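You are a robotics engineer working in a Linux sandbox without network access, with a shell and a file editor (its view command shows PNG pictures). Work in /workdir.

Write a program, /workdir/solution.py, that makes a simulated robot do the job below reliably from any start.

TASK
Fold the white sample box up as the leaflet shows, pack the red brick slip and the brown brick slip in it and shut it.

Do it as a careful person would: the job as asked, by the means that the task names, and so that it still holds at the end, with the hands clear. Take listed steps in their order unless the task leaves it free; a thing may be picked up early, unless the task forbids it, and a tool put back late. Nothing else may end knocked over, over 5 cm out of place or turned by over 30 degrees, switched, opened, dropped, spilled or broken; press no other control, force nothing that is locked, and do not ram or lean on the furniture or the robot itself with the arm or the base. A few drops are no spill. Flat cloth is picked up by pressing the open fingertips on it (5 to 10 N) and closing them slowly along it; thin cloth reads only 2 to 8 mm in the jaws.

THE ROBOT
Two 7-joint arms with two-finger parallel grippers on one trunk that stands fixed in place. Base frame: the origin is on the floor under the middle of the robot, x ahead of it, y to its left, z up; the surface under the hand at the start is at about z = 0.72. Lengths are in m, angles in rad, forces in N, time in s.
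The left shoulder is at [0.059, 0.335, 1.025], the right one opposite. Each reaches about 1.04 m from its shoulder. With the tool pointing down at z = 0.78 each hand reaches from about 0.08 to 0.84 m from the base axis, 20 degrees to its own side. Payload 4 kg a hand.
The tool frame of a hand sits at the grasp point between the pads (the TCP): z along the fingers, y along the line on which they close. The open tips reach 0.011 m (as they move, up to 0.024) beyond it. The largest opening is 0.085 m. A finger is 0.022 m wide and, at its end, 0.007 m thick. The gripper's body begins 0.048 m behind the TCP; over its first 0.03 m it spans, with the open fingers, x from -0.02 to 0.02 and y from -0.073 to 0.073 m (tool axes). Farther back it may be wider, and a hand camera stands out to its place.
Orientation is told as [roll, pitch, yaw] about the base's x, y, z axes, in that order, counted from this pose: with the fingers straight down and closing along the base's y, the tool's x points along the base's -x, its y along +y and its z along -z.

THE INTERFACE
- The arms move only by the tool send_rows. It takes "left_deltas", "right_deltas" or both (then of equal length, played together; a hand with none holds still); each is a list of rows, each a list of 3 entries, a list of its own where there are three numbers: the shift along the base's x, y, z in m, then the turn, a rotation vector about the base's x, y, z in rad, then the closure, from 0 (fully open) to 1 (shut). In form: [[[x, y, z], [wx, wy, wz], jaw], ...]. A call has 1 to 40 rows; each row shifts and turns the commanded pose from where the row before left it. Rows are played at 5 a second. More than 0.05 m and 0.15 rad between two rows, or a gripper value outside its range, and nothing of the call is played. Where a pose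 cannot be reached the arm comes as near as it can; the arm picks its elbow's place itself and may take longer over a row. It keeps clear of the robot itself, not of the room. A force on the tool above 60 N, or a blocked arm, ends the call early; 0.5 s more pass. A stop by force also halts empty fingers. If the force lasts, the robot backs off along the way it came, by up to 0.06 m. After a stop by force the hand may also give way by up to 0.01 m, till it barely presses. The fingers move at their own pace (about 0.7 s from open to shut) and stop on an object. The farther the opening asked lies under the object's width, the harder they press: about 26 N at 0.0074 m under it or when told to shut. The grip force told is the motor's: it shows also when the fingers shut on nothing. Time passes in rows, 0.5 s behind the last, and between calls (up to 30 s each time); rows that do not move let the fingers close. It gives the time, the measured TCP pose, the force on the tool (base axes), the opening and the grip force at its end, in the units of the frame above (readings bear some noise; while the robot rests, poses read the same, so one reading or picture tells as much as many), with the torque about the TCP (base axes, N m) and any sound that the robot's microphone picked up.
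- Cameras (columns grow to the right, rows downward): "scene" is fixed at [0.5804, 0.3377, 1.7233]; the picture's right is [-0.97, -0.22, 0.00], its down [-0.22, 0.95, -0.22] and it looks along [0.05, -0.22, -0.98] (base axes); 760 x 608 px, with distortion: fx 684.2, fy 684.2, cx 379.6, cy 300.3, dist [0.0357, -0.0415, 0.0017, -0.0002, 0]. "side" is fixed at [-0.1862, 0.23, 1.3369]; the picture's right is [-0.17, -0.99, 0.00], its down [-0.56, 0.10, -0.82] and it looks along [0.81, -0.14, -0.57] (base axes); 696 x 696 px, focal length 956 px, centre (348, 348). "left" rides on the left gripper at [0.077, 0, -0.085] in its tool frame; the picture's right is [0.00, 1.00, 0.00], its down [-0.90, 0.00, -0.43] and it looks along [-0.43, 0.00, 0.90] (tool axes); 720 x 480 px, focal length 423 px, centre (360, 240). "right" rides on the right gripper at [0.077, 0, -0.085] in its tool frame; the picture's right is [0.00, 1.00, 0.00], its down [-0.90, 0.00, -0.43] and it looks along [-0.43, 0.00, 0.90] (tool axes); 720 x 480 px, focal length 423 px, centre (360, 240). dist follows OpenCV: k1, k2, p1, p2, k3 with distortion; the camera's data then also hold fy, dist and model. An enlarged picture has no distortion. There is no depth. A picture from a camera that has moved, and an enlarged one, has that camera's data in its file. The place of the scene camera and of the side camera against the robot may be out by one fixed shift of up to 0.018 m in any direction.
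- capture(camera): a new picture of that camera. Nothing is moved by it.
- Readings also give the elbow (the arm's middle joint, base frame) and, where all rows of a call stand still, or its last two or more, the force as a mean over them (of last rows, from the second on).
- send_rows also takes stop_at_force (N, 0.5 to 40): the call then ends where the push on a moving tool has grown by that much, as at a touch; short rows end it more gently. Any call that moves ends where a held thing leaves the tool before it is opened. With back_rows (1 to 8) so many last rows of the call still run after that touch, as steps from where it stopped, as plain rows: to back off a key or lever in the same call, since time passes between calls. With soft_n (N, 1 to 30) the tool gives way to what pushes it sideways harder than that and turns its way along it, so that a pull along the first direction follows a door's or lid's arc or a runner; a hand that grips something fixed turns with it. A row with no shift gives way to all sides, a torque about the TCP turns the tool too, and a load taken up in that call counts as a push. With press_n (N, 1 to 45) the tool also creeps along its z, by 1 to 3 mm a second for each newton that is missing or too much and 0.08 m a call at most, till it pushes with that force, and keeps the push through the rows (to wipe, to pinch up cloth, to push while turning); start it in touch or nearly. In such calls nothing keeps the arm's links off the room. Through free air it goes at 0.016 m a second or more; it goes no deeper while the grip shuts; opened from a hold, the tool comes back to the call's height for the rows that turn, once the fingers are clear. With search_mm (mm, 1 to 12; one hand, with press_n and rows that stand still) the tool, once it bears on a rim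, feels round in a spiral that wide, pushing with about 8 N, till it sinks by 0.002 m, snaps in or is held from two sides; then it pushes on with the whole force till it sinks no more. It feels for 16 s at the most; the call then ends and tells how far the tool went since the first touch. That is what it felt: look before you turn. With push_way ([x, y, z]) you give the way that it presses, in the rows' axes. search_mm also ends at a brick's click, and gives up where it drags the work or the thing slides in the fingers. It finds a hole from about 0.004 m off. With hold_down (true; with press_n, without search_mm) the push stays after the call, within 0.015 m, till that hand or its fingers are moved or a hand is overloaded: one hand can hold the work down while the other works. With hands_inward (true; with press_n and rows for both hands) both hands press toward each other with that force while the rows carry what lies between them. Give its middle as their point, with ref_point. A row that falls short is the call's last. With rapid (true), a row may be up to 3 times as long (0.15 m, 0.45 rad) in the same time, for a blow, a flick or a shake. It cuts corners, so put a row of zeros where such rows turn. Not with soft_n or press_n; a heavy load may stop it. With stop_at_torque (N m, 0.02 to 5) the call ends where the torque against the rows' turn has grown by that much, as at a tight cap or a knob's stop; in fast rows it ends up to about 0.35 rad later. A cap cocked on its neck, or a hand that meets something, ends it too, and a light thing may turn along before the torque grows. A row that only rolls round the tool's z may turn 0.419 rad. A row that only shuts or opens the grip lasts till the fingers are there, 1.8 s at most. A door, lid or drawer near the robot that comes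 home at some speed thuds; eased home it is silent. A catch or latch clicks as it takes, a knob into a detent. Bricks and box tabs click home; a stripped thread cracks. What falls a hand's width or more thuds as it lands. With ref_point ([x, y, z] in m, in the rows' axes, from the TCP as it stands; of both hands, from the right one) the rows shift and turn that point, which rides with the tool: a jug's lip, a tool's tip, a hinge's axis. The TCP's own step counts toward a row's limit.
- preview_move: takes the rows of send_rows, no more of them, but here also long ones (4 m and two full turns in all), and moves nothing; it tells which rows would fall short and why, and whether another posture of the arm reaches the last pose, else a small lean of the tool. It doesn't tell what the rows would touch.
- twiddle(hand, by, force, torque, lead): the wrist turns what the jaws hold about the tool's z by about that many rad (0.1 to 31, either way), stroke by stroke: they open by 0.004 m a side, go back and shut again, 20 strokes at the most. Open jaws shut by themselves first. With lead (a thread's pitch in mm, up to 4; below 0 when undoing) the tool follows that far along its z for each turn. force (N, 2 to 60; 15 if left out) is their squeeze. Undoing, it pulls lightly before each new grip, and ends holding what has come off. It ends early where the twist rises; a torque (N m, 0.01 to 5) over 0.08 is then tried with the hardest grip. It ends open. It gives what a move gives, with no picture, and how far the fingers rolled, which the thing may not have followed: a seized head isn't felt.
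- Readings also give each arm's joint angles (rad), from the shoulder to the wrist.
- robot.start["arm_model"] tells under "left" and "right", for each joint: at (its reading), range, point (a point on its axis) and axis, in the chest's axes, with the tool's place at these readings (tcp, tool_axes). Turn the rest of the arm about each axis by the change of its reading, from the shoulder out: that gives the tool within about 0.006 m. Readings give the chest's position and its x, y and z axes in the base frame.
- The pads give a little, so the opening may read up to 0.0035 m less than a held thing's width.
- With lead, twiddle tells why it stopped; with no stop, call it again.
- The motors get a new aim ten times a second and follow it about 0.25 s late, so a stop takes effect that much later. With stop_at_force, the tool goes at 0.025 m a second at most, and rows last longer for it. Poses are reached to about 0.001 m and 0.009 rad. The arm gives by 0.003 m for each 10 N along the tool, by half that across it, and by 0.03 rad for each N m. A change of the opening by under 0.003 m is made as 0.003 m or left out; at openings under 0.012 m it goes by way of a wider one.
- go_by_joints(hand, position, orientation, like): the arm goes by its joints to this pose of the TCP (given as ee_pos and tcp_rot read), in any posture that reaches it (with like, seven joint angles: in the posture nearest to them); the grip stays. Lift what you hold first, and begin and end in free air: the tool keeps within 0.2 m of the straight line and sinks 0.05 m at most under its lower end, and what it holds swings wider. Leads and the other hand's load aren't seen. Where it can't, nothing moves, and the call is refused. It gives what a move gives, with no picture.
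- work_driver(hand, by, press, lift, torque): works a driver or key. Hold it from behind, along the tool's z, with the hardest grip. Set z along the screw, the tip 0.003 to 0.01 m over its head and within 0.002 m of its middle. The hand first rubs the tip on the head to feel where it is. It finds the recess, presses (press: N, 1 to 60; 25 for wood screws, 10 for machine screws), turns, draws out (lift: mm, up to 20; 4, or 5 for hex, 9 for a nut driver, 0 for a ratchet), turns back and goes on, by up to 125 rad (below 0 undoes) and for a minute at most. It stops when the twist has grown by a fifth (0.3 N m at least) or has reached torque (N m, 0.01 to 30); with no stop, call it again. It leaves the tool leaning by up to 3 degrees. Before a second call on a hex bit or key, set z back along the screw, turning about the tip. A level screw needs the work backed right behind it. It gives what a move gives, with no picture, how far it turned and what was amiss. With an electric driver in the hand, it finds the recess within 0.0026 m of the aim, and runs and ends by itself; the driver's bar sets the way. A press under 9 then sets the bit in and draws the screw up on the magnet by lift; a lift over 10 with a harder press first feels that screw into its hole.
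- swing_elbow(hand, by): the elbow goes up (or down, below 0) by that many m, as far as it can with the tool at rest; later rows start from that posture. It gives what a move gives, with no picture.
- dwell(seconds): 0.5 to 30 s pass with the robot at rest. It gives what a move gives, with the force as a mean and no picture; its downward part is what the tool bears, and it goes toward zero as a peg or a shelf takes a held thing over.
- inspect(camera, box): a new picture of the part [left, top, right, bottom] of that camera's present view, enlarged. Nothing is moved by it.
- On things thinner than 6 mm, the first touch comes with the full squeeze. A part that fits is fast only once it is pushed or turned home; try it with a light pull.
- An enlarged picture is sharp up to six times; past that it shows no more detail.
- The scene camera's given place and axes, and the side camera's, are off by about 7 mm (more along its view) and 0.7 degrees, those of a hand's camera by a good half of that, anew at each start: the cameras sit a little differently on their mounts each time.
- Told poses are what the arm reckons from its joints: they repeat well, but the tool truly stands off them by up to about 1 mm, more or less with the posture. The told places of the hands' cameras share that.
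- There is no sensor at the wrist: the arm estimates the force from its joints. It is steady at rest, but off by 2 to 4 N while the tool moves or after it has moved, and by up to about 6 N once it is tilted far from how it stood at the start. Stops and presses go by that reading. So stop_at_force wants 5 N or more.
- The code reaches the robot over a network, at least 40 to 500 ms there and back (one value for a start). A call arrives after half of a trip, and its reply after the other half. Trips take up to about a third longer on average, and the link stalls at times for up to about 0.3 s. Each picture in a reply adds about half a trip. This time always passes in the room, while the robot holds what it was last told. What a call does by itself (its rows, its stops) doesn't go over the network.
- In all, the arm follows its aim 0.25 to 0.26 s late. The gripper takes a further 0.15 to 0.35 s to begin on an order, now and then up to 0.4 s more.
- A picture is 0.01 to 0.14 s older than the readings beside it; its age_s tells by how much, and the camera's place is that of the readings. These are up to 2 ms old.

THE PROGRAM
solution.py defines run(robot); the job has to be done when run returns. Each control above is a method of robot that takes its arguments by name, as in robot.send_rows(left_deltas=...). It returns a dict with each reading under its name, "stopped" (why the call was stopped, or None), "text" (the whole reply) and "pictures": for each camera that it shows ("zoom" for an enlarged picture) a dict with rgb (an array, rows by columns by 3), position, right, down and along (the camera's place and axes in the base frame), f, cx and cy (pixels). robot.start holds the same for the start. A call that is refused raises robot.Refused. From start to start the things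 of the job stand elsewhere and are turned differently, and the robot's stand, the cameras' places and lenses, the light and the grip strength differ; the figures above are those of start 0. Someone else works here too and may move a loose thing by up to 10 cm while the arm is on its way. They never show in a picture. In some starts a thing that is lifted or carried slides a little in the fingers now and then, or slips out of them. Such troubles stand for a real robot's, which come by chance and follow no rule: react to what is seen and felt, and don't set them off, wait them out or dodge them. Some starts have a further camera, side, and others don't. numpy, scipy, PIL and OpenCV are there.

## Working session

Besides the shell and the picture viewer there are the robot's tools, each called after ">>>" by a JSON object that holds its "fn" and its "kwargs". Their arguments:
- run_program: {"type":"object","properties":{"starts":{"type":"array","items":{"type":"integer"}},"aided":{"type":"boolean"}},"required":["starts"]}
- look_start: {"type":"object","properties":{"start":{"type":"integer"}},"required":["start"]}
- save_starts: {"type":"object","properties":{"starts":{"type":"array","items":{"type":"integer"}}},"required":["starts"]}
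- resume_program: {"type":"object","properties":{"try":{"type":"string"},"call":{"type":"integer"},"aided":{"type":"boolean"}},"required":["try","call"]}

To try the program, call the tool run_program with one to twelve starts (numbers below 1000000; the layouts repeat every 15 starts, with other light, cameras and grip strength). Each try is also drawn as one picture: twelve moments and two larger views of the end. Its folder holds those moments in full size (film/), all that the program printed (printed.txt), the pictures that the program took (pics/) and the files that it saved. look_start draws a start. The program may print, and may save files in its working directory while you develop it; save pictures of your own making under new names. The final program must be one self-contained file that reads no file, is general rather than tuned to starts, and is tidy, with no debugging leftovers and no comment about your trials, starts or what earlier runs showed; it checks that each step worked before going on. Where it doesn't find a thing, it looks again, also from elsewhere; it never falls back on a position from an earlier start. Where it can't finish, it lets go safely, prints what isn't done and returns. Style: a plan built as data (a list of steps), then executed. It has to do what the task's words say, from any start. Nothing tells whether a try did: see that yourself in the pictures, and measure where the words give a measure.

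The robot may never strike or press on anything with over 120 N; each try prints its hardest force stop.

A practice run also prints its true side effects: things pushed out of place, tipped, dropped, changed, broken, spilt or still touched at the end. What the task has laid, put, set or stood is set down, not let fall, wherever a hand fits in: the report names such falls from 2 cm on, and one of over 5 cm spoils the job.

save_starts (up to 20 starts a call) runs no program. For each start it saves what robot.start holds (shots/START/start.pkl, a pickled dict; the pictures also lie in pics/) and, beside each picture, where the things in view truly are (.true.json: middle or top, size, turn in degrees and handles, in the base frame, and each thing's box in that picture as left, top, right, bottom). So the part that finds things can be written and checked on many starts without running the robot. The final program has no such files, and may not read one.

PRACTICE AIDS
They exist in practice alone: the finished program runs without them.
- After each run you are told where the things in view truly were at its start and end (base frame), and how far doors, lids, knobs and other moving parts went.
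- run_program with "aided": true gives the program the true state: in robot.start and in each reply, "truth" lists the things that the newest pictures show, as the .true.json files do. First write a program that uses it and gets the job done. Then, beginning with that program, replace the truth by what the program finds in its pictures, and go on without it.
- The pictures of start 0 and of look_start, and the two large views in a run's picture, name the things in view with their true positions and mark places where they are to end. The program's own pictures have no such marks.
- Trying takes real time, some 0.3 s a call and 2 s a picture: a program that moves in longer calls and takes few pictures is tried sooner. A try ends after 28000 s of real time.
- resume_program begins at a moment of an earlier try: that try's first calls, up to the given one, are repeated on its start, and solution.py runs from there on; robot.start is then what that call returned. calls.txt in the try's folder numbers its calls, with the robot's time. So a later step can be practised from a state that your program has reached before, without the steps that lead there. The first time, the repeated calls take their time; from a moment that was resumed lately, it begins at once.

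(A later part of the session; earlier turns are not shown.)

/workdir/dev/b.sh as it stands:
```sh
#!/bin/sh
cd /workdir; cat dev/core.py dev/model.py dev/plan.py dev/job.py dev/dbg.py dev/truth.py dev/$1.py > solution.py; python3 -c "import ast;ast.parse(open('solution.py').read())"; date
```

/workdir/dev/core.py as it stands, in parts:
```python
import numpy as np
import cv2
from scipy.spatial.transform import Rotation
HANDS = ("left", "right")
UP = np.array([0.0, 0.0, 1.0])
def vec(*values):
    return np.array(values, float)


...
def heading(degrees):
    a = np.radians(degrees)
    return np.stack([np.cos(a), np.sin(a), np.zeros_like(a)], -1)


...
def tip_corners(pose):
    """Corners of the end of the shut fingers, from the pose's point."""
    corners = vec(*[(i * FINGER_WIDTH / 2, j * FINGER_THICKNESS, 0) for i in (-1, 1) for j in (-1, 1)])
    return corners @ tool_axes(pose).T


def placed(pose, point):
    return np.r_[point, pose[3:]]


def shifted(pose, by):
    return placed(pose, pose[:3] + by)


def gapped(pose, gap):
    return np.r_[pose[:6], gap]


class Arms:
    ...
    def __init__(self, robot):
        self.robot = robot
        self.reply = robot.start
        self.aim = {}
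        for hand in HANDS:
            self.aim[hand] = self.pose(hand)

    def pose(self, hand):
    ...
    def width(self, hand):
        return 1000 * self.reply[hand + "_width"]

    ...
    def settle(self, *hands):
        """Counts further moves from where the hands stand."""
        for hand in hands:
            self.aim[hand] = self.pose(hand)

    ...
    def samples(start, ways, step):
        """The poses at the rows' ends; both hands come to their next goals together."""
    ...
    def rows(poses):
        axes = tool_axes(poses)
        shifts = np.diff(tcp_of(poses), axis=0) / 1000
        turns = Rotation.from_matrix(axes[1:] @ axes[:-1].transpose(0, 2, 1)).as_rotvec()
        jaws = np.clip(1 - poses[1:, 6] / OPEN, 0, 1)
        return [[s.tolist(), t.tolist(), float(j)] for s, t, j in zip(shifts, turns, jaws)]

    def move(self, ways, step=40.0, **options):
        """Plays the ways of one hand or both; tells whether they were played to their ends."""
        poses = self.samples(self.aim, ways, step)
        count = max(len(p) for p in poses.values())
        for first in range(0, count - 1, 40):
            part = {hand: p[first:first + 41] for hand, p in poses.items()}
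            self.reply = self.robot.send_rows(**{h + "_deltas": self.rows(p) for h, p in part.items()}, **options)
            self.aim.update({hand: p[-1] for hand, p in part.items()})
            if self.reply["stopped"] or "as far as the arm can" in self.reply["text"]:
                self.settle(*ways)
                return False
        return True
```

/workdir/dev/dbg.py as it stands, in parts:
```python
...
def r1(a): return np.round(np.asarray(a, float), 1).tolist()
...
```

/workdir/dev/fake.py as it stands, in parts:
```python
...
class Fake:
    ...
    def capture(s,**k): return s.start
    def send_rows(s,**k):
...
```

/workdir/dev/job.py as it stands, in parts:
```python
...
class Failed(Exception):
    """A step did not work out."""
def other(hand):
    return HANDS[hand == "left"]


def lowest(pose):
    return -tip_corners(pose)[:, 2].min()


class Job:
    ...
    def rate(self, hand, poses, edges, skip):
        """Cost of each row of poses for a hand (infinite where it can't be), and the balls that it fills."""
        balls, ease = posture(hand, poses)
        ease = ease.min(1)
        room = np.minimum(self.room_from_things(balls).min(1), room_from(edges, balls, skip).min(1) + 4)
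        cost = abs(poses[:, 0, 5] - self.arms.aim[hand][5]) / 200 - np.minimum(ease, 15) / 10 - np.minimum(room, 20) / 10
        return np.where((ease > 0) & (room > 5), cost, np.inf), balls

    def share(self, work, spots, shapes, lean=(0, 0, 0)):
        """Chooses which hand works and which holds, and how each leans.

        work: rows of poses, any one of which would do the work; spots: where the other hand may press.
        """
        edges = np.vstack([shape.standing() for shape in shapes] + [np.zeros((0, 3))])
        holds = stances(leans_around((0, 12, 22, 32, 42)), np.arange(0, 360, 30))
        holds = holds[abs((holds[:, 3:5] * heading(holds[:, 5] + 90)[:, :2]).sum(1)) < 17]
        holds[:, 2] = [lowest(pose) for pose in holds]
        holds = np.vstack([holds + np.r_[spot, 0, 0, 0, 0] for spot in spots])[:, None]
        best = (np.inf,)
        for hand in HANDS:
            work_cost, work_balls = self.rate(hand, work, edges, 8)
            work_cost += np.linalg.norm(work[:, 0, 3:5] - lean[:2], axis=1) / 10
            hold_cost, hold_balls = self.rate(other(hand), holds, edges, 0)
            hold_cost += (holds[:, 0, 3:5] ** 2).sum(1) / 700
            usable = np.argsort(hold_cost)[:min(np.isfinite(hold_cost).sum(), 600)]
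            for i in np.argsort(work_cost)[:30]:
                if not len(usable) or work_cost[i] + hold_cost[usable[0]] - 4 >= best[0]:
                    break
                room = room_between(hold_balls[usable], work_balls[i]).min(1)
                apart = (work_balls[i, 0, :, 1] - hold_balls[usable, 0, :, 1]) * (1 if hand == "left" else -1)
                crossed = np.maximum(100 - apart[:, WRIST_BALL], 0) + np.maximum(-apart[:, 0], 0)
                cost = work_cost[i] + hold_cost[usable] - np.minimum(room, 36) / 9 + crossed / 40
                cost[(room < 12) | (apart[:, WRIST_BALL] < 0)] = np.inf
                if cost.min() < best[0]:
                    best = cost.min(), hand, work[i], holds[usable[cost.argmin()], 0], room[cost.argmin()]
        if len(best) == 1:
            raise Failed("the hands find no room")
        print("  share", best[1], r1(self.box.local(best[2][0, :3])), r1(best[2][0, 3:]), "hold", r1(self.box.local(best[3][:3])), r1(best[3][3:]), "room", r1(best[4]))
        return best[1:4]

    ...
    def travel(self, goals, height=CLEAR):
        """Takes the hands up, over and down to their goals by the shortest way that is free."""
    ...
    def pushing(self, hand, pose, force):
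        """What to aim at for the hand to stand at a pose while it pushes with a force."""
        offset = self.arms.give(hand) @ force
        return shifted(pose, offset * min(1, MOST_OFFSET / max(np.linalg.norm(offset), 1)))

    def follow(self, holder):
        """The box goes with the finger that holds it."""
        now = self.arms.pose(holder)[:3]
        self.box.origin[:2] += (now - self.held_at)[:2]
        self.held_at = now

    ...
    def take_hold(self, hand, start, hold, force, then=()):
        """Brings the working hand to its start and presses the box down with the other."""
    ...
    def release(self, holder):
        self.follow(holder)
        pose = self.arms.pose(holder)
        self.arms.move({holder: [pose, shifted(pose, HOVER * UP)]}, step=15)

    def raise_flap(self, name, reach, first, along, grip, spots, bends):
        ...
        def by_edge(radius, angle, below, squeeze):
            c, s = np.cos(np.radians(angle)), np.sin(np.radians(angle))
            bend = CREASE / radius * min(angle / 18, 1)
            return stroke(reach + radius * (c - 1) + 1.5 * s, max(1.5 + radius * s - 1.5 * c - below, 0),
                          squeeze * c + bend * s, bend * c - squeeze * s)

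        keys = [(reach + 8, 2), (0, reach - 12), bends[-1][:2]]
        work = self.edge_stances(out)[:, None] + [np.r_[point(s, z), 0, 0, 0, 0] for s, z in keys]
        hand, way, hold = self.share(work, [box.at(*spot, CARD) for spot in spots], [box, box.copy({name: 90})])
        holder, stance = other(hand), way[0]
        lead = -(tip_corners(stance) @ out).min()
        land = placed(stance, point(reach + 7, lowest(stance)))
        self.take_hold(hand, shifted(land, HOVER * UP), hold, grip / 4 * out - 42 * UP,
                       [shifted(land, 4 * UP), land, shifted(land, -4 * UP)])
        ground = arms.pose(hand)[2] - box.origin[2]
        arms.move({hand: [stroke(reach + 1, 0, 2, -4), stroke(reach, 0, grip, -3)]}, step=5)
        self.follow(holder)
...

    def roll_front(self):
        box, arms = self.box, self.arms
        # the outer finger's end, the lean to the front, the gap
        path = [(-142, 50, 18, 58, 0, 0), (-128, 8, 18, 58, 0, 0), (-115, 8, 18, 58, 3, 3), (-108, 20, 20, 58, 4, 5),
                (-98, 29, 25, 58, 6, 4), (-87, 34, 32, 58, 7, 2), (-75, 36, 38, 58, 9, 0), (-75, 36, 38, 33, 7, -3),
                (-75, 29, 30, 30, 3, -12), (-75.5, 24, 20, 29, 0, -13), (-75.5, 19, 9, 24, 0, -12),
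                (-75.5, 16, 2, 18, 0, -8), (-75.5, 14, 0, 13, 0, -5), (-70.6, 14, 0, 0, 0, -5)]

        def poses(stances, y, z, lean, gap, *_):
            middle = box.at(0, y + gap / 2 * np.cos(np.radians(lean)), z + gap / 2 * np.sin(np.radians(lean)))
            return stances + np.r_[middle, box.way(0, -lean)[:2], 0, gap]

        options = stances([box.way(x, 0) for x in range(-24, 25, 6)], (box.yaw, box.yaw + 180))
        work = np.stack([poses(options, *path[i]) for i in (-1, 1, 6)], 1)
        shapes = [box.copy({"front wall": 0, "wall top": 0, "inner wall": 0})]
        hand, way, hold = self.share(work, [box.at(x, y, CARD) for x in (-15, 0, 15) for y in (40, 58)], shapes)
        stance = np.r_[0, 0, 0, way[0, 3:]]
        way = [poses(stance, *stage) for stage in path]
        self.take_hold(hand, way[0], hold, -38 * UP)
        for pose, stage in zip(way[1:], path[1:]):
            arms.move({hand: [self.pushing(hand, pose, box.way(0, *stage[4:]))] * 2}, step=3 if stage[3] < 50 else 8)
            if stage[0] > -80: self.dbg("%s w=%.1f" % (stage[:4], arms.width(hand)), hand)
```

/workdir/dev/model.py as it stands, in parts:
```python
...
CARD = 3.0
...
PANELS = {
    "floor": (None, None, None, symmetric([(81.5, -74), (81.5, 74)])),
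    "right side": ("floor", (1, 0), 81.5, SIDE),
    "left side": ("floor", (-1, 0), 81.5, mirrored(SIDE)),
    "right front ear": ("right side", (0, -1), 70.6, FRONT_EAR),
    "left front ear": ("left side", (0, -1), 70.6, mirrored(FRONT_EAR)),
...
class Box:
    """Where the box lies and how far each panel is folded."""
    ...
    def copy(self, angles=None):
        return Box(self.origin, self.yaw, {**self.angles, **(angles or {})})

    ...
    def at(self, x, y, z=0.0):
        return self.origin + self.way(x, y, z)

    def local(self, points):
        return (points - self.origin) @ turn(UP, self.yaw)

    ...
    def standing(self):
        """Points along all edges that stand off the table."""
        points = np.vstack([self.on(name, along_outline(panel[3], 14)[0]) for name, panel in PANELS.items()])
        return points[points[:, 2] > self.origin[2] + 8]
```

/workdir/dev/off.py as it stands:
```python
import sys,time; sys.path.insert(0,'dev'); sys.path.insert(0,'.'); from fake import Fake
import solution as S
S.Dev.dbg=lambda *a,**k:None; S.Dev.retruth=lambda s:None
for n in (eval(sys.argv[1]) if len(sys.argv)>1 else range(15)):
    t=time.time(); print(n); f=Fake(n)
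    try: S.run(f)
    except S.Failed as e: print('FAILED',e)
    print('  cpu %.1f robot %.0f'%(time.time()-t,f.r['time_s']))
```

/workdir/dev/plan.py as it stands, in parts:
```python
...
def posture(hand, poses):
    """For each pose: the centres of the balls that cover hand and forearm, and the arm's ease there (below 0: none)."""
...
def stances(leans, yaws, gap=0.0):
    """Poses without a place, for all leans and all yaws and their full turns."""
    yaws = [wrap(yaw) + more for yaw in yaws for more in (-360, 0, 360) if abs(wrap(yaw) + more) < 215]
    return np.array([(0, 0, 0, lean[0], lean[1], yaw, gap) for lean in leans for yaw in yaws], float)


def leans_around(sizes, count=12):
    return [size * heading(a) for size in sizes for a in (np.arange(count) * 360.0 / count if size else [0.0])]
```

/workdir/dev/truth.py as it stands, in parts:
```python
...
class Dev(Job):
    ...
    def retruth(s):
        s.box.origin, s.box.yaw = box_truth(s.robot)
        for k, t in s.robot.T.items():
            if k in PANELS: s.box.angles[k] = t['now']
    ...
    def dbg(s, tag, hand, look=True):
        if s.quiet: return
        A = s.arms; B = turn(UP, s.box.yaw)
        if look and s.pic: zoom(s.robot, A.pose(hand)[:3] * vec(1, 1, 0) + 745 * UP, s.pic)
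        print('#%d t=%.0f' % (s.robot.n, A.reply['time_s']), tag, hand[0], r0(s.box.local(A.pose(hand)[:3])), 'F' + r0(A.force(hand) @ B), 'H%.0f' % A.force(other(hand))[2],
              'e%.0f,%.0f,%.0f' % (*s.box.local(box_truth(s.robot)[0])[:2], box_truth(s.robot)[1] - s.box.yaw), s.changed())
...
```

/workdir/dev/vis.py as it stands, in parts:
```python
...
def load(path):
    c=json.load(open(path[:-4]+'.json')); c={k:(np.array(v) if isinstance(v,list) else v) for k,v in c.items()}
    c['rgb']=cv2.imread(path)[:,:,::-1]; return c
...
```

View /workdir/v/a.png

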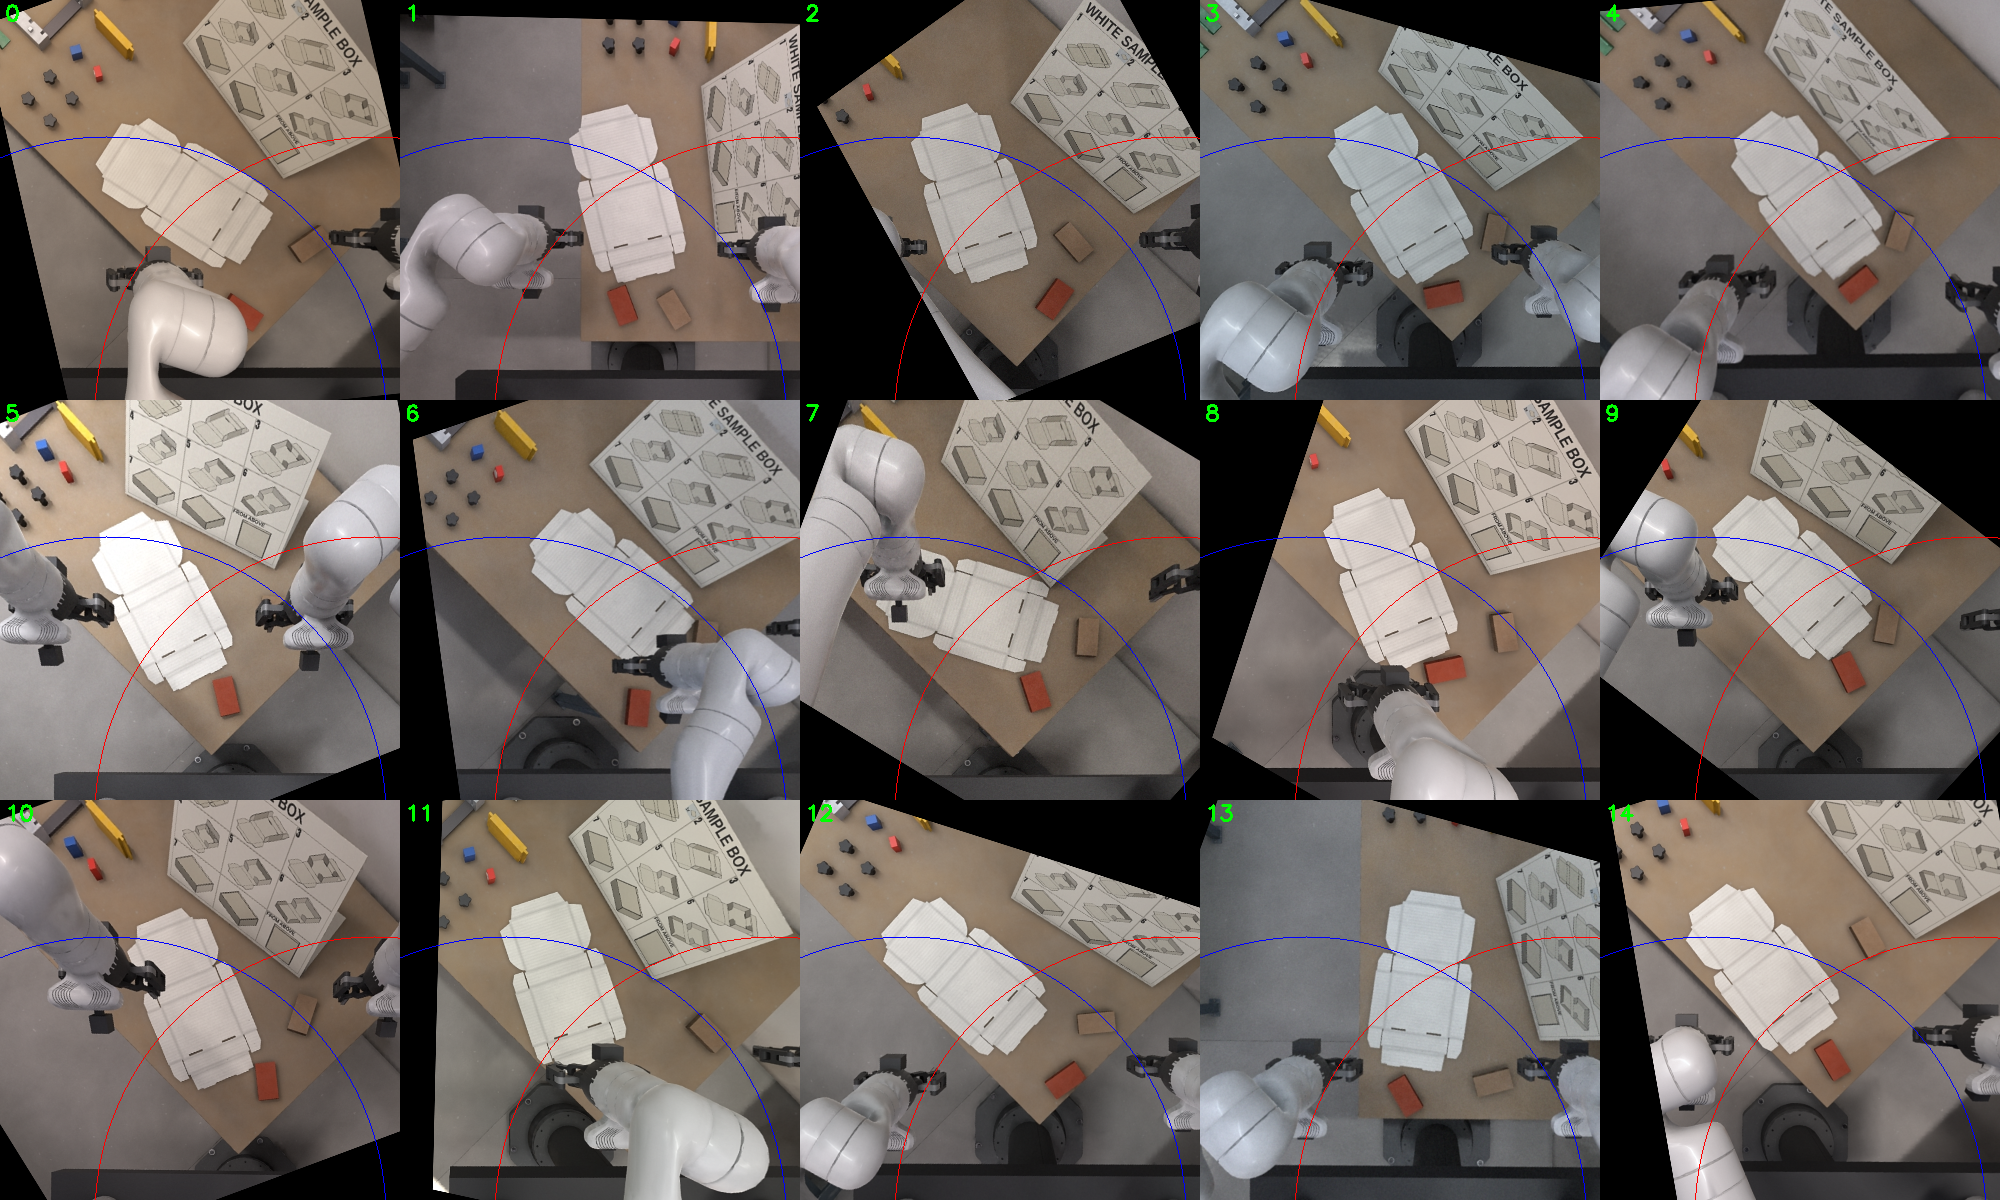

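```bash
cd /workdir; python3 - <<'EOF'
import json,glob
for n in range(15):
    T={}
    for f in glob.glob('shots/%d/pics/*.true.json'%n):
        t=json.load(open(f))
        for x in (t if isinstance(t,list) else t['things']): T[x['name']]=x
    print(n,[(k,v.get('size'),v['centre'],v['yaw']) for k,v in T.items() if 'slip' in k and 'goal' not in k])
print(T['red brick slip'])
EOF
grep -n "click" -r runs/041_start0/*.txt | head
```

```text
0 [('red brick slip', [0.092, 0.05, 0.02], [0.321, 0.01, 0.73], -124.0), ('brown brick slip', [0.092, 0.05, 0.02], [0.49, -0.16, 0.73], 125.0)]
1 [('red brick slip', [0.092, 0.05, 0.02], [0.345, 0.044, 0.73], -159.0), ('brown brick slip', [0.092, 0.05, 0.02], [0.336, -0.087, 0.73], -149.0)]
2 [('red brick slip', [0.092, 0.05, 0.02], [0.381, -0.023, 0.73], 143.0), ('brown brick slip', [0.092, 0.05, 0.02], [0.522, -0.074, 0.73], 40.0)]
3 [('red brick slip', [0.092, 0.05, 0.02], [0.367, -0.01, 0.73], -78.0), ('brown brick slip', [0.092, 0.05, 0.02], [0.52, -0.137, 0.73], 169.0)]
4 [('red brick slip', [0.092, 0.05, 0.02], [0.37, -0.039, 0.73], 128.0), ('brown brick slip', [0.092, 0.05, 0.02], [0.505, -0.145, 0.73], -18.0)]
5 [('red brick slip', [0.092, 0.05, 0.02], [0.359, 0.036, 0.73], 14.0), ('brown brick slip', [0.092, 0.05, 0.02], [0.58, -0.096, 0.73], -95.0)]
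6 [('red brick slip', [0.092, 0.05, 0.02], [0.327, 0.013, 0.73], 174.0), ('brown brick slip', [0.092, 0.05, 0.02], [0.497, -0.154, 0.73], -8.0)]
7 [('red brick slip', [0.092, 0.05, 0.02], [0.374, 0.018, 0.73], 18.0), ('brown brick slip', [0.092, 0.05, 0.02], [0.508, -0.111, 0.73], 176.0)]
8 [('red brick slip', [0.092, 0.05, 0.02], [0.431, 0.007, 0.73], -78.0), ('brown brick slip', [0.092, 0.05, 0.02], [0.524, -0.139, 0.73], -172.0)]
9 [('red brick slip', [0.092, 0.05, 0.02], [0.414, -0.013, 0.73], -154.0), ('brown brick slip', [0.092, 0.05, 0.02], [0.532, -0.107, 0.73], 170.0)]
10 [('red brick slip', [0.092, 0.05, 0.02], [0.396, -0.067, 0.73], 7.0), ('brown brick slip', [0.092, 0.05, 0.02], [0.563, -0.154, 0.73], 163.0)]
11 [('red brick slip', [0.092, 0.05, 0.02], [0.413, 0.035, 0.73], -106.0), ('brown brick slip', [0.092, 0.05, 0.02], [0.522, -0.185, 0.73], -135.0)]
12 [('red brick slip', [0.092, 0.05, 0.02], [0.398, -0.061, 0.73], 126.0), ('brown brick slip', [0.092, 0.05, 0.02], [0.542, -0.137, 0.73], -84.0)]
13 [('red brick slip', [0.092, 0.05, 0.02], [0.362, 0.084, 0.73], -149.0), ('brown brick slip', [0.092, 0.05, 0.02], [0.397, -0.133, 0.73], -75.0)]
14 [('red brick slip', [0.092, 0.05, 0.02], [0.441, 0.029, 0.73], -149.0), ('brown brick slip', [0.092, 0.05, 0.02], [0.747, -0.057, 0.73], 30.0)]
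{'name': 'red brick slip', 'centre': [0.441, 0.029, 0.73], 'size': [0.092, 0.05, 0.02], 'yaw': -149.0, 'tilt': 0, 'foot_top_z': [0.72, 0.74], 'box': [0, 57, 19, 94]}
runs/041_start0/printed.txt:7:  [11 send_rows] heard: click, click
```

```bash
cd /workdir; python3 - <<'EOF'
s=open('dev/core.py').read()
s=s.replace("import numpy as np\n","import re\n\nimport numpy as np\n",1)
a=s.index("    def move(self, ways, step=40.0")
s=s[:a]+'''    def move(self, ways, step=40.0, insist=0, **options):
        """Plays the ways of one hand or both; tells whether they were played to their ends.

        insist: how often to go on where card has only slipped along between the jaws.
        """
        poses = self.samples(self.aim, ways, step)
        count = max(len(p) for p in poses.values())
        for first in range(0, count - 1, 40):
            part = {hand: p[first:first + 41] for hand, p in poses.items()}
            self.reply = self.robot.send_rows(**{h + "_deltas": self.rows(p) for h, p in part.items()}, **options)
            self.aim.update({hand: p[-1] for hand, p in part.items()})
            self.clicks += self.reply["text"].count("click")
            stop = self.reply["stopped"] or ""
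            if stop or "as far as the arm can" in self.reply["text"]:
                aim, row = dict(self.aim), re.search(r"row (\\d+)", stop)
                self.settle(*(HANDS if stop else ways))
                if not insist or "left the tool" not in stop:
                    return False
                done = min(first + int(row.group(1)) if row else first + 40, count - 1)
                rest = {h: list(poses[h][done:]) if h in poses else [aim[h]] * (count - done) for h in HANDS}
                return self.move(rest, step * 1.01, insist - 1, **options)
        return True
'''
s=s.replace("        self.aim = {}\n        for hand in HANDS:\n            self.aim[hand] = self.pose(hand)","        self.aim, self.clicks = {}, 0\n        self.settle(*HANDS)")
open('dev/core.py','w').write(s)

s=open('dev/job.py').read()
s=s.replace('''    def share(self, work, spots, shapes, lean=(0, 0, 0)):''','''    def share(self, work, spots, shapes, lean=(0, 0, 0), holds=None):''')
a=s.index("        holds = stances(leans_around((0, 12, 22"); b=s.index("        best = (np.inf,)\n        for hand in HANDS:")
s=s[:a]+'''        if holds is None:
            holds = stances(leans_around((0, 12, 22, 32, 42)), np.arange(0, 360, 30))
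            holds = holds[abs((holds[:, 3:5] * heading(holds[:, 5] + 90)[:, :2]).sum(1)) < 17]
            holds[:, 2] = [lowest(pose) for pose in holds]
        spots = np.reshape(spots, (len(spots), -1, 3))
        holds = np.vstack([holds[:, None] + np.pad(spot, ((0, 0), (0, 4))) for spot in spots])
'''+s[b:]
s=s.replace("holds[usable[cost.argmin()], 0], room","holds[usable[cost.argmin()]], room")
s=s.replace('''"hold", r1(self.box.local(best[3][:3])), r1(best[3][3:])''','''"hold", r1(self.box.local(best[3][0, :3])), r1(best[3][0, 3:])''')
s=s.replace("hand, way, hold = self.share","hand, way, (hold,) = self.share")
a=s.index("    def roll_front(self):")
s=s[:a]+'''    def roll_front(self):
        box, arms = self.box, self.arms
        # the outer finger's end (y, z), the lean to the front, the gap, the push (inward, up)
        scoop = [(-142, 50, 18, 58, 0, 0), (-128, 8, 18, 58, 0, 0), (-115, 8, 18, 58, 3, 3), (-108, 20, 20, 58, 4, 5),
                 (-98, 29, 25, 58, 6, 4), (-87, 34, 32, 58, 7, 2), (-75, 36, 38, 58, 9, 0)]
        roll = [(-75, 36, 38, 33, 7, -3), (-75, 29, 30, 30, 3, -12), (-75.5, 26, 20, 28, 0, -20), (-75.5, 26, 9, 24, 0, -28),
                (-75.5, 24, 2, 18, 0, -28), (-75.5, 20, 0, 13, 0, -28), (-70.6, 17, 0, 0, 0, -28)]

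        def poses(stances, y, z, lean, gap, *_):
            middle = box.way(0, y + gap / 2 * np.cos(np.radians(lean)), z + gap / 2 * np.sin(np.radians(lean)))
            return stances + np.r_[box.origin + middle, box.way(0, -lean)[:2], 0, gap]

        options = np.vstack([stances([box.way(side * x, 0) for x in range(-6, 25, 6)], (box.yaw, box.yaw + 180))
                             + np.r_[box.way(side * 22, 0), 0, 0, 0, 0] for side in (-1, 1)])
        work = np.stack([poses(options, *stage) for stage in (roll[-1], roll[2], scoop[1], scoop[-1])], 1)
        spots = [[box.at(x * 56, -68, 43), box.at(x * 56, -50, 60)] + [box.at(x * 5, 45, CARD)] * 2 for x in (-1, 1)]
        shapes = [box.copy({"front wall": 0, "wall top": 0, "inner wall": 0})]
        hand, way, holds = self.share(work, spots, shapes)
        holder, stance = other(hand), way[0] - poses(np.zeros(7), *roll[-1])

        def stroke(stage):
            return self.pushing(hand, poses(stance, *stage), box.way(0, *stage[4:]))

        self.take_hold(hand, stroke(scoop[0]), holds[-1], -38 * UP)
        arms.move({hand: [stroke(stage) for stage in scoop[1:]]}, step=8)
        self.follow(holder)
        self.dbg("scooped", hand)
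        arms.move({hand: [stroke(stage) for stage in roll[:3] for _ in range(2)]}, step=3, insist=3)
        self.dbg("rolled w=%.1f" % arms.width(hand), hand)
        self.release(holder)
        arms.move({hand: [stroke(stage) for stage in roll[3:] for _ in range(2)] + [stroke(roll[-1])] * 4}, step=3, insist=3)
        self.dbg("squeezed w=%.1f" % arms.width(hand), hand)
        box.origin += box.way(0, box.local(arms.pose(hand)[:3])[1] + 75.5 - arms.width(hand) / 2)
        tip = box.at(box.local(holds[0, :3])[0], -68, 42)
        press = placed(holds[0], tip - min(tip_corners(holds[0]), key=lambda corner: corner[2]) * UP)
        arms.move({holder: [placed(press, arms.aim[holder][:3] + 45 * UP), shifted(press, 18 * UP), shifted(press, 5 * UP)]})
        arms.clicks = 0
        for force in (38, 46):
            arms.move({holder: [self.pushing(holder, press, -force * UP)] * 3}, step=5, insist=2)
            self.dbg("pressed w=%.1f" % arms.width(hand), holder)
            if arms.clicks >= 2:
                break
        arms.settle(*HANDS)
        opened = gapped(arms.aim[hand], 26)
        arms.move({holder: [shifted(press, 15 * UP)] * 3 + [shifted(press, 45 * UP)],
                   hand: [opened] * 3 + [shifted(opened, 45 * UP)]}, step=15, insist=2)
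        box.angles.update({name: 90 for name in PANELS if "lid" not in name and name not in ("floor", "back wall")})
        self.dbg("done", hand)

    # -- packing

    def choose(self, work, shapes=()):
        """Chooses the hand, and the row of poses, for work that takes one hand."""
        edges = np.vstack([shape.standing() for shape in shapes] + [np.zeros((0, 3))])
        costs = [self.rate(hand, work, edges, 8)[0] + np.linalg.norm(work[..., 3:5], axis=-1).mean(1) / 6
                 + abs(np.diff(work[..., 5])).sum(1) / 200 for hand in HANDS]
        if not np.isfinite(costs).any():
            raise Failed("no hand can get there")
        hand, row = np.unravel_index(np.argmin(costs), np.shape(costs))
        return HANDS[hand], work[row]

    def aside(self, hand):
        """A pose in which an idle hand is out of the way."""
        side = 1 if hand == "left" else -1
        return vec(330, side * 330, self.box.origin[2] + 200, 0, 0, np.clip(self.arms.aim[hand][5], -120, 120), 0)

    def pack(self, centre, yaw, x):
        box, arms = self.box, self.arms
        work = [(np.r_[centre[:2], box.origin[2] + 5 + abs(tilt) / 5, heading(pick)[:2] * tilt, pick, 76],
                 np.r_[box.at(x, 5, CARD + 5 + abs(tilt) / 5), heading(put)[:2] * tilt, put, 0])
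                for tilt in (0, -8, 8, -16, 16, -24, 24) for pick in stances([(0, 0)], (yaw, yaw + 180))[:, 5]
                for put in stances([(0, 0)], (box.yaw + 90, box.yaw - 90))[:, 5]]
        hand, (pick, put) = self.choose(np.array(work))
        print("  pack", hand, r1(pick), r1(put))
        self.travel({hand: shifted(pick, 30 * UP), other(hand): self.aside(other(hand))})
        arms.move({hand: [pick, pick, gapped(pick, 0)]}, step=12)
        self.dbg("gripped w=%.1f" % arms.width(hand), hand)
        self.travel({hand: shifted(put, 50 * UP)})
        self.dbg("above w=%.1f" % arms.width(hand), hand)
        arms.move({hand: [shifted(put, 8 * UP)]}, step=15)
        arms.move({hand: [shifted(put, -8 * UP)]}, step=3, stop_at_force=6)
        self.dbg("down", hand)
        arms.settle(hand)
        free = gapped(arms.aim[hand], 56)
        arms.move({hand: [free] * 3 + [shifted(free, 50 * UP)]}, step=15)
        if x < 0:
            wedge = np.r_[box.at(-x, 5, 10), 0, 0, put[5], 14]
            arms.move({hand: [shifted(wedge, 45 * UP), shifted(wedge, 35 * UP), wedge]
                       + [gapped(wedge, gap) for gap in (30, 40, 48, 54, 59, 59, 50)] + [shifted(gapped(wedge, 50), 45 * UP)]}, step=15)
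        self.dbg("done", hand)

    def draw(self, goal):
        """Slides the box to another place by its front wall."""
        box, arms = self.box, self.arms
        work = [[np.r_[shape.at(0, -70.6, 26), 0, 0, yaw + shape.yaw - box.yaw, 28] for shape in (box, goal)]
                for yaw in stances([(0, 0)], (box.yaw, box.yaw + 180))[:, 5]]
        hand, (grip, end) = self.choose(np.array(work))
        self.travel({hand: shifted(grip, 30 * UP), other(hand): self.aside(other(hand))})
        arms.move({hand: [grip, gapped(grip, 0)]}, step=12)
        self.dbg("gripped w=%.1f" % arms.width(hand), hand)
        arms.move({hand: [gapped(end, 0)] * 3 + [end, shifted(end, 35 * UP)]}, step=12)
        box.origin, box.yaw = goal.origin, goal.yaw
        self.dbg("drawn", hand)
'''
open('dev/job.py','w').write(s)
EOF
cat > dev/e7.py <<'EOF'
def run(robot):
    J = Dev(robot); J.pic = 90
    J.box.angles.update({k: 77 if 'side' in k else 84 for k in PANELS if 'side' in k or 'ear' in k})
    J.roll_front()
    for cam in ('scene', 'side'): J.robot.capture(camera=cam)
    J.retruth()
    for name, x in (('red brick slip', -30), ('brown brick slip', 30)):
        t = J.robot.T[name]; J.pack(1000 * vec(*t['centre']), t['yaw'], x); J.retruth()
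    J.draw(Box(J.box.at(20, -140), J.box.yaw))
EOF
dev/b.sh e7; python3 dev/off.py "range(15)" | grep -v cpu | cut -c1-150
```

```text
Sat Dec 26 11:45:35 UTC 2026
0
  share right [22.0, -70.6, 17.0] [10.1, -6.5, -33.0, 0.0] hold [-56.0, -68.0, 48.8] [0.0, 32.0, 90.0, 0.0] room 34.7
  pack left [321.0, 10.0, 725.0, 0.0, 0.0, 56.0, 76.0] [538.6, 85.6, 728.0, 0.0, 0.0, 57.0, 0.0]
  travel room 8.5 legs 3
  pack right [490.0, -160.0, 725.0, 0.0, -0.0, -55.0, 76.0] [588.9, 52.9, 728.0, 0.0, 0.0, 57.0, 0.0]
1
  share left [-22.0, -70.6, 17.0] [-1.5, 5.8, -76.0, 0.0] hold [56.0, -68.0, 50.4] [21.0, -36.4, -60.0, 0.0] room 15.1
  pack right [345.0, 44.0, 725.0, 0.0, 0.0, 21.0, 76.0] [526.4, 43.1, 728.0, 0.0, 0.0, 14.0, 0.0]
  travel room 11.1 legs 3
  pack left [336.0, -87.0, 725.0, -0.0, -0.0, -149.0, 76.0] [540.9, -15.1, 728.0, -0.0, -0.0, -166.0, 0.0]
2
  share right [22.0, -70.6, 17.0] [0.0, 0.0, -73.0, 0.0] hold [-56.0, -68.0, 50.4] [0.0, 42.0, 90.0, 0.0] room 33.9
  pack left [381.0, -23.0, 725.0, 0.0, -0.0, -37.0, 76.0] [548.6, 170.2, 728.0, 0.0, 0.0, 17.0, 0.0]
  pack left [522.0, -74.0, 725.0, 0.0, 0.0, 40.0, 76.0] [566.1, 112.8, 728.0, 0.0, 0.0, 17.0, 0.0]
3
  share left [-22.0, -70.6, 17.0] [-6.0, 10.4, -60.0, 0.0] hold [56.0, -68.0, 49.9] [16.0, -27.7, -30.0, 0.0] room 15.3
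  pack left [367.0, -10.0, 725.0, 0.0, -0.0, -78.0, 76.0] [514.2, 79.2, 728.0, -0.0, -0.0, -150.0, 0.0]
  travel room 8.9 legs 3
  pack right [520.0, -137.0, 725.0, 0.0, -0.0, -11.0, 76.0] [544.2, 27.2, 728.0, 0.0, 0.0, 30.0, 0.0]
4
  share left [-22.0, -70.6, 17.0] [-7.2, 9.6, -53.0, 0.0] hold [56.0, -68.0, 49.9] [16.0, -27.7, -30.0, 0.0] room 15.0
  pack left [370.0, -39.0, 725.0, 0.0, -0.0, -52.0, 76.0] [500.7, 61.9, 728.0, 0.0, 0.0, 37.0, 0.0]
  travel room 12.7 legs 3
  pack right [505.0, -145.0, 725.0, -0.0, 0.0, 162.0, 76.0] [536.8, 14.0, 728.0, 0.0, 0.0, 37.0, 0.0]
5
  share right [22.0, -70.6, 17.0] [-2.7, 5.3, -63.0, 0.0] hold [-56.0, -68.0, 50.4] [0.0, 42.0, 90.0, 0.0] room 20.6
  pack left [359.0, 36.0, 725.0, 0.0, 0.0, 14.0, 76.0] [497.3, 182.9, 728.0, 0.0, 0.0, 27.0, 0.0]
  travel room 11.0 legs 3
FAILED no hand can get there
6
  share right [22.0, -70.6, 17.0] [17.8, -16.1, -42.0, 0.0] hold [-56.0, -68.0, 47.9] [0.0, 22.0, -120.0, 0.0] room 34.5
  pack right [327.0, 13.0, 725.0, 0.0, -0.0, -6.0, 76.0] [543.8, 26.2, 728.0, 0.0, 0.0, 48.0, 0.0]
  travel room 14.6 legs 3
  pack right [497.0, -154.0, 725.0, 0.0, -0.0, -8.0, 76.0] [588.4, -14.0, 728.0, 0.0, 0.0, 48.0, 0.0]
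7
  share right [22.0, -70.6, 17.0] [11.4, -3.7, -18.0, 0.0] hold [-56.0, -68.0, 48.8] [0.0, 32.0, 90.0, 0.0] room 30.1
  pack right [374.0, 18.0, 725.0, 0.0, 0.0, 18.0, 76.0] [522.0, 103.3, 728.0, 0.0, 0.0, 72.0, 0.0]
  travel room -6.6 legs 3
FAILED the hands find no free way
8
  share right [22.0, -70.6, 17.0] [-2.2, 5.6, -68.0, 0.0] hold [-56.0, -68.0, 50.4] [0.0, 42.0, 90.0, 0.0] room 20.8
  pack left [431.0, 7.0, 725.0, -0.0, 0.0, 102.0, 76.0] [550.2, 131.6, 728.0, 0.0, 0.0, 22.0, 0.0]
  travel room 14.6 legs 3
FAILED no hand can get there
9
  share right [22.0, -70.6, 17.0] [16.4, -17.6, -47.0, 0.0] hold [-56.0, -68.0, 47.9] [0.0, 22.0, -120.0, 0.0] room 37.7
  pack left [414.0, -13.0, 725.0, -0.0, -0.0, -154.0, 76.0] [557.9, 84.8, 728.0, -0.0, -0.0, -137.0, 0.0]
  pack right [532.0, -107.0, 725.0, 0.0, -0.0, -10.0, 76.0] [598.8, 41.0, 728.0, 0.0, 0.0, 43.0, 0.0]
10
  share left [-22.0, -70.6, 17.0] [-2.3, 5.5, 113.0, 0.0] hold [56.0, -68.0, 49.9] [16.0, -27.7, -30.0, 0.0] room 37.1
  travel room 2.7 legs 4
  pack right [396.0, -67.0, 725.0, 0.0, 0.0, 7.0, 76.0] [496.8, 113.1, 728.0, 0.0, 0.0, 23.0, 0.0]
FAILED no hand can get there
11
  share right [22.0, -70.6, 17.0] [0.0, 0.0, -72.0, 0.0] hold [-56.0, -68.0, 49.9] [0.0, 32.0, 60.0, 0.0] room 22.5
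  pack left [413.0, 35.0, 725.0, 0.0, 0.0, 74.0, 76.0] [543.1, 177.3, 728.0, 0.0, 0.0, 18.0, 0.0]
  travel room 2.8 legs 3
FAILED no hand can get there
12
  share right [22.0, -70.6, 17.0] [8.9, -8.0, -42.0, 0.0] hold [-56.0, -68.0, 48.8] [0.0, 32.0, 90.0, 0.0] room 37.0
  pack left [398.0, -61.0, 725.0, 0.0, -0.0, -54.0, 76.0] [567.7, 144.7, 728.0, -0.0, -0.0, -132.0, 0.0]
  pack left [542.0, -137.0, 725.0, 0.0, -0.0, -84.0, 76.0] [612.3, 104.5, 728.0, -0.0, -0.0, -132.0, 0.0]
13
  share right [22.0, -70.6, 17.0] [-0.7, -6.0, 83.0, 0.0] hold [-56.0, -68.0, 50.4] [0.0, 42.0, 90.0, 0.0] room 14.6
  pack right [362.0, 84.0, 725.0, 0.0, 0.0, 31.0, 76.0] [553.8, 84.5, 728.0, 0.0, -0.0, -7.0, 0.0]
  pack right [397.0, -133.0, 725.0, 0.0, -0.0, -75.0, 76.0] [546.5, 24.9, 728.0, 0.0, -0.0, -7.0, 0.0]
14
  share right [22.0, -70.6, 17.0] [14.8, -18.9, -52.0, 0.0] hold [-56.0, -68.0, 45.7] [-6.0, 10.4, 90.0, 0.0] room 36.8
  pack left [441.0, 29.0, 725.0, 0.0, 0.0, 31.0, 76.0] [571.9, 168.4, 728.0, 0.0, 0.0, 38.0, 0.0]
FAILED no hand can get there
```

```bash
cd /workdir; sed -i 's/return vec(330, side \* 330, self.box.origin\[2\] + 200, 0, 0/return vec(420, side * 400, self.box.origin[2] + 170, 0, 0/' dev/job.py; dev/b.sh e7; python3 dev/off.py "[0,7]" | cut -c1-150; python3 - <<'EOF'
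import sys; sys.path.insert(0,'/workdir'); from solution import *
for x in (330,380,420,470):
  print(x,[r1(posture('left',vec(x,400,z,0,0,0,0)[None])[1]) for z in (800,890,950,1030)])
EOF
```

```text
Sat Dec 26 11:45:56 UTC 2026
0
  share right [22.0, -70.6, 17.0] [10.1, -6.5, -33.0, 0.0] hold [-56.0, -68.0, 48.8] [0.0, 32.0, 90.0, 0.0] room 34.7
  pack left [321.0, 10.0, 725.0, 0.0, 0.0, 56.0, 76.0] [538.6, 85.6, 728.0, 0.0, 0.0, 57.0, 0.0]
  travel room 8.5 legs 3
  pack right [490.0, -160.0, 725.0, 0.0, -0.0, -55.0, 76.0] [588.9, 52.9, 728.0, 0.0, 0.0, 57.0, 0.0]
  cpu 0.4 robot 75
7
  share right [22.0, -70.6, 17.0] [11.4, -3.7, -18.0, 0.0] hold [-56.0, -68.0, 48.8] [0.0, 32.0, 90.0, 0.0] room 30.1
  pack right [374.0, 18.0, 725.0, 0.0, 0.0, 18.0, 76.0] [522.0, 103.3, 728.0, 0.0, 0.0, 72.0, 0.0]
  travel room -6.6 legs 3
FAILED the hands find no free way
  cpu 0.3 robot 33
330 [[-31.1], [11.9], [47.2], [31.2]]
380 [[14.9], [37.6], [46.4], [31.2]]
420 [[22.8], [39.7], [45.1], [30.4]]
470 [[27.7], [43.0], [42.6], [28.6]]
```

>>> {"fn": "resume_program", "kwargs": {"try": "036_start0", "call": 66, "aided": true}}

```text
start 0: the program crashed; ended at 211 s after 40 calls; force stops 0; side effects: none; picture: runs/042_start0/film.png
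truly, at the start (base frame, m): white sample box middle [0.588, 0.101, 0.721], turned -33.0 degrees; red brick slip middle [0.321, 0.01, 0.73], turned -124.0 degrees; white sample box inside top [0.589, 0.103, 0.723], turned -33.0 degrees; brown brick slip middle [0.49, -0.16, 0.73], turned 125.0 degrees; white sample box inner wall middle [0.512, -0.016, 0.721], turned to 0.0 degrees (shut 90.0, open 0.0); white sample box wall top middle [0.525, 0.003, 0.721], turned to 0.0 degrees (shut 90.0, open 0.0); white sample box right front ear middle [0.621, -0.033, 0.721], turned to 0.0 degrees (shut 90.0, open 0.0); white sample box front wall middle [0.537, 0.022, 0.721], turned to -0.0 degrees (shut 90.0, open 0.0); white sample box left front ear middle [0.452, 0.076, 0.721], turned to 0.0 degrees (shut 90.0, open 0.0); white sample box right side middle [0.673, 0.046, 0.721], turned to 0.0 degrees (shut 90.0, open 0.0); white sample box left back ear middle [0.554, 0.234, 0.721], turned to 0.0 degrees (shut 90.0, open 0.0); white sample box left side middle [0.503, 0.156, 0.721], turned to 0.0 degrees (shut 90.0, open 0.0); white sample box left lid wing middle [0.612, 0.306, 0.721], turned to 0.0 degrees (shut 90.0, open 0.0); white sample box back wall middle [0.639, 0.18, 0.721], turned to -0.0 degrees (shut 90.0, open 0.0); leaflet middle [0.879, -0.05, 0.853], turned -144.0 degrees; white sample box lid middle [0.687, 0.254, 0.721], turned to 0.0 degrees (shut 90.0, open 0.0)
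truly, at the end (base frame, m): white sample box middle [0.561, -0.299, 0.724], turned -89.0 degrees; red brick slip middle [0.541, 0.114, 0.73], turned -122.0 degrees; white sample box inside top [0.563, -0.299, 0.725], turned -89.0 degrees; brown brick slip middle [0.49, -0.16, 0.73], turned 125.0 degrees; white sample box right front ear middle [0.486, -0.362, 0.745], turned to 78.1 degrees (shut 90.0, open 0.0); white sample box inner wall middle [0.468, -0.301, 0.775], turned to 39.3 degrees (shut 90.0, open 0.0); white sample box wall top middle [0.46, -0.301, 0.754], turned to 28.5 degrees (shut 90.0, open 0.0); white sample box front wall middle [0.474, -0.3, 0.736], turned to 50.3 degrees (shut 90.0, open 0.0); white sample box right side middle [0.562, -0.384, 0.743], turned to 79.4 degrees (shut 90.0, open 0.0); white sample box left front ear middle [0.486, -0.239, 0.745], turned to 83.0 degrees (shut 90.0, open 0.0); white sample box right back ear middle [0.635, -0.361, 0.749], turned to 83.9 degrees (shut 90.0, open 0.0); white sample box left side middle [0.559, -0.214, 0.743], turned to 80.4 degrees (shut 90.0, open 0.0); white sample box back wall middle [0.655, -0.297, 0.725], turned to -2.5 degrees (shut 90.0, open 0.0); white sample box left back ear middle [0.631, -0.235, 0.748], turned to 87.1 degrees (shut 90.0, open 0.0); white sample box lid middle [0.743, -0.295, 0.725], turned to 0.7 degrees (shut 90.0, open 0.0); white sample box right lid wing middle [0.748, -0.387, 0.726], turned to 3.1 degrees (shut 90.0, open 0.0)
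truly, parts that move: white sample box inner wall turns from 90 (shut) to 0 (open) degrees: 0 at the start, 0 to 121.2 on the way, 39.3 at the end; white sample box wall top turns from 90 (shut) to 0 (open) degrees: 0 at the start, 0 to 59.4 on the way, 28.5 at the end; white sample box right front ear turns from 90 (shut) to 0 (open) degrees: 0 at the start, 0 to 105.7 on the way, 78.1 at the end; white sample box front wall turns from 90 (shut) to 0 (open) degrees: -0 at the start, -0 to 93 on the way, 50.3 at the end; white sample box left front ear turns from 90 (shut) to 0 (open) degrees: 0 at the start, 0 to 100.6 on the way, 83 at the end; white sample box right side turns from 90 (shut) to 0 (open) degrees: 0 at the start, 0 to 87.3 on the way, 79.4 at the end; white sample box left back ear turns from 90 (shut) to 0 (open) degrees: 0 at the start, 0 to 87.9 on the way, 87.1 at the end; white sample box left side turns from 90 (shut) to 0 (open) degrees: 0 at the start, 0 to 87.3 on the way, 80.4 at the end
 the tool; the commanded pose is now the measured one
  STOPPED stopped in row 2 (right hand): the held thing left the tool; the commanded pose is now the measured one
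#10 t=168 squeezed w=19.1 r [21,-64,24] F[0,7,38] H0 e-0,2,0 fw=89 iw=114 lfe=89 ls=84 rfe=89 rs=84 wt=38
#13 t=173 pressed w=9.2 l [-62,-64,26] F[-1,4,2] H17 e-2,-8,0 fw=91 iw=120 lfe=90 ls=87 rbe=84 rfe=90 rs=87 wt=59
#15 t=174 pressed w=9.2 l [-62,-64,25] F[3,3,7] H18 e-2,-8,1 
#17 t=177 done r [18,-82,39] F[1,0,1] H-0 e-3,-21,1 bw=1 fw=88 iw=110 lfe=89 lid=1 rfe=89 wt=43
  pack left [321.0, 10.0, 725.0, 0.0, 0.0, 56.0, 76.0] [548.2, 109.1, 728.0, 0.0, 0.0, 58.0, 0.0]
#22 t=183 gripped w=49.9 l [-170,-200,6] F[0,-1,3] H-0 e115,-428,-1 bw=-1 fw=91 iw=120 lfe=90 lid=0 rfe=90 wt=59
#24 t=187 above w=49.9 l [-30,4,59] F[-1,0,-1] H0 e115,-428,-1 
  [26 send_rows] stopped in row 6 (left hand): the force on the tool changed by as much as was asked; the commanded pose now lies on the row's line, as far along as the tool got
  STOPPED stopped in row 6 (left hand): the force on the tool changed by as much as was asked; the commanded pose now lies on the row's line, as far along as the tool got
#27 t=190 down l [-30,5,6] F[0,0,0] H0 e115,-428,-1 
#30 t=197 done l [30,4,55] F[-1,-1,0] H-0 e115,-428,-1 
  pack right [490.0, -160.0, 725.0, 0.0, -0.0, -55.0, 76.0] [469.9, -347.1, 728.0, -0.0, -0.0, -123.0, 0.0]
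#33 t=202 gripped w=46.4 r [-52,178,19] F[-1,-2,26] H0 e-62,234,-17 bw=9 fw=79 iw=75 lbe=87 lfe=87 lid=2 ls=81 rfe=88 rs=84 wt=33
#35 t=205 above w=50.8 r [24,5,59] F[-10,-2,6] H0 e58,70,-69 bw=11 fw=75 iw=52 lfe=86 lid=4 ls=80 rfe=87 rlw=16 rs=83 wt=22
#38 t=209 down r [36,7,1] F[-3,1,5] H0 e83,86,-56 bw=-17 fw=88 iw=14 lfe=89 lid=-14 rfe=89 rlw=3 rs=80
#40 t=211 done r [37,5,49] F[0,-1,-0] H0 e80,95,-56 bw=-2 fw=50 iw=39 lfe=83 lid=0 rfe=78 rs=79 wt=28
Traceback (most recent call last):
  File "solution.py", line 833, in run
    J.draw(Box(J.box.at(20, -140), J.box.yaw))
    ~~~~~~^^^^^^^^^^^^^^^^^^^^^^^^^^^^^^^^^^^^
  File "solution.py", line 757, in draw
    hand, (grip, end) = self.choose(np.array(work))
                        ~~~~~~~~~~~^^^^^^^^^^^^^^^^
  File "solution.py", line 718, in choose
    raise Failed("no hand can get there")
<run_path>.Failed: no hand can get there
```

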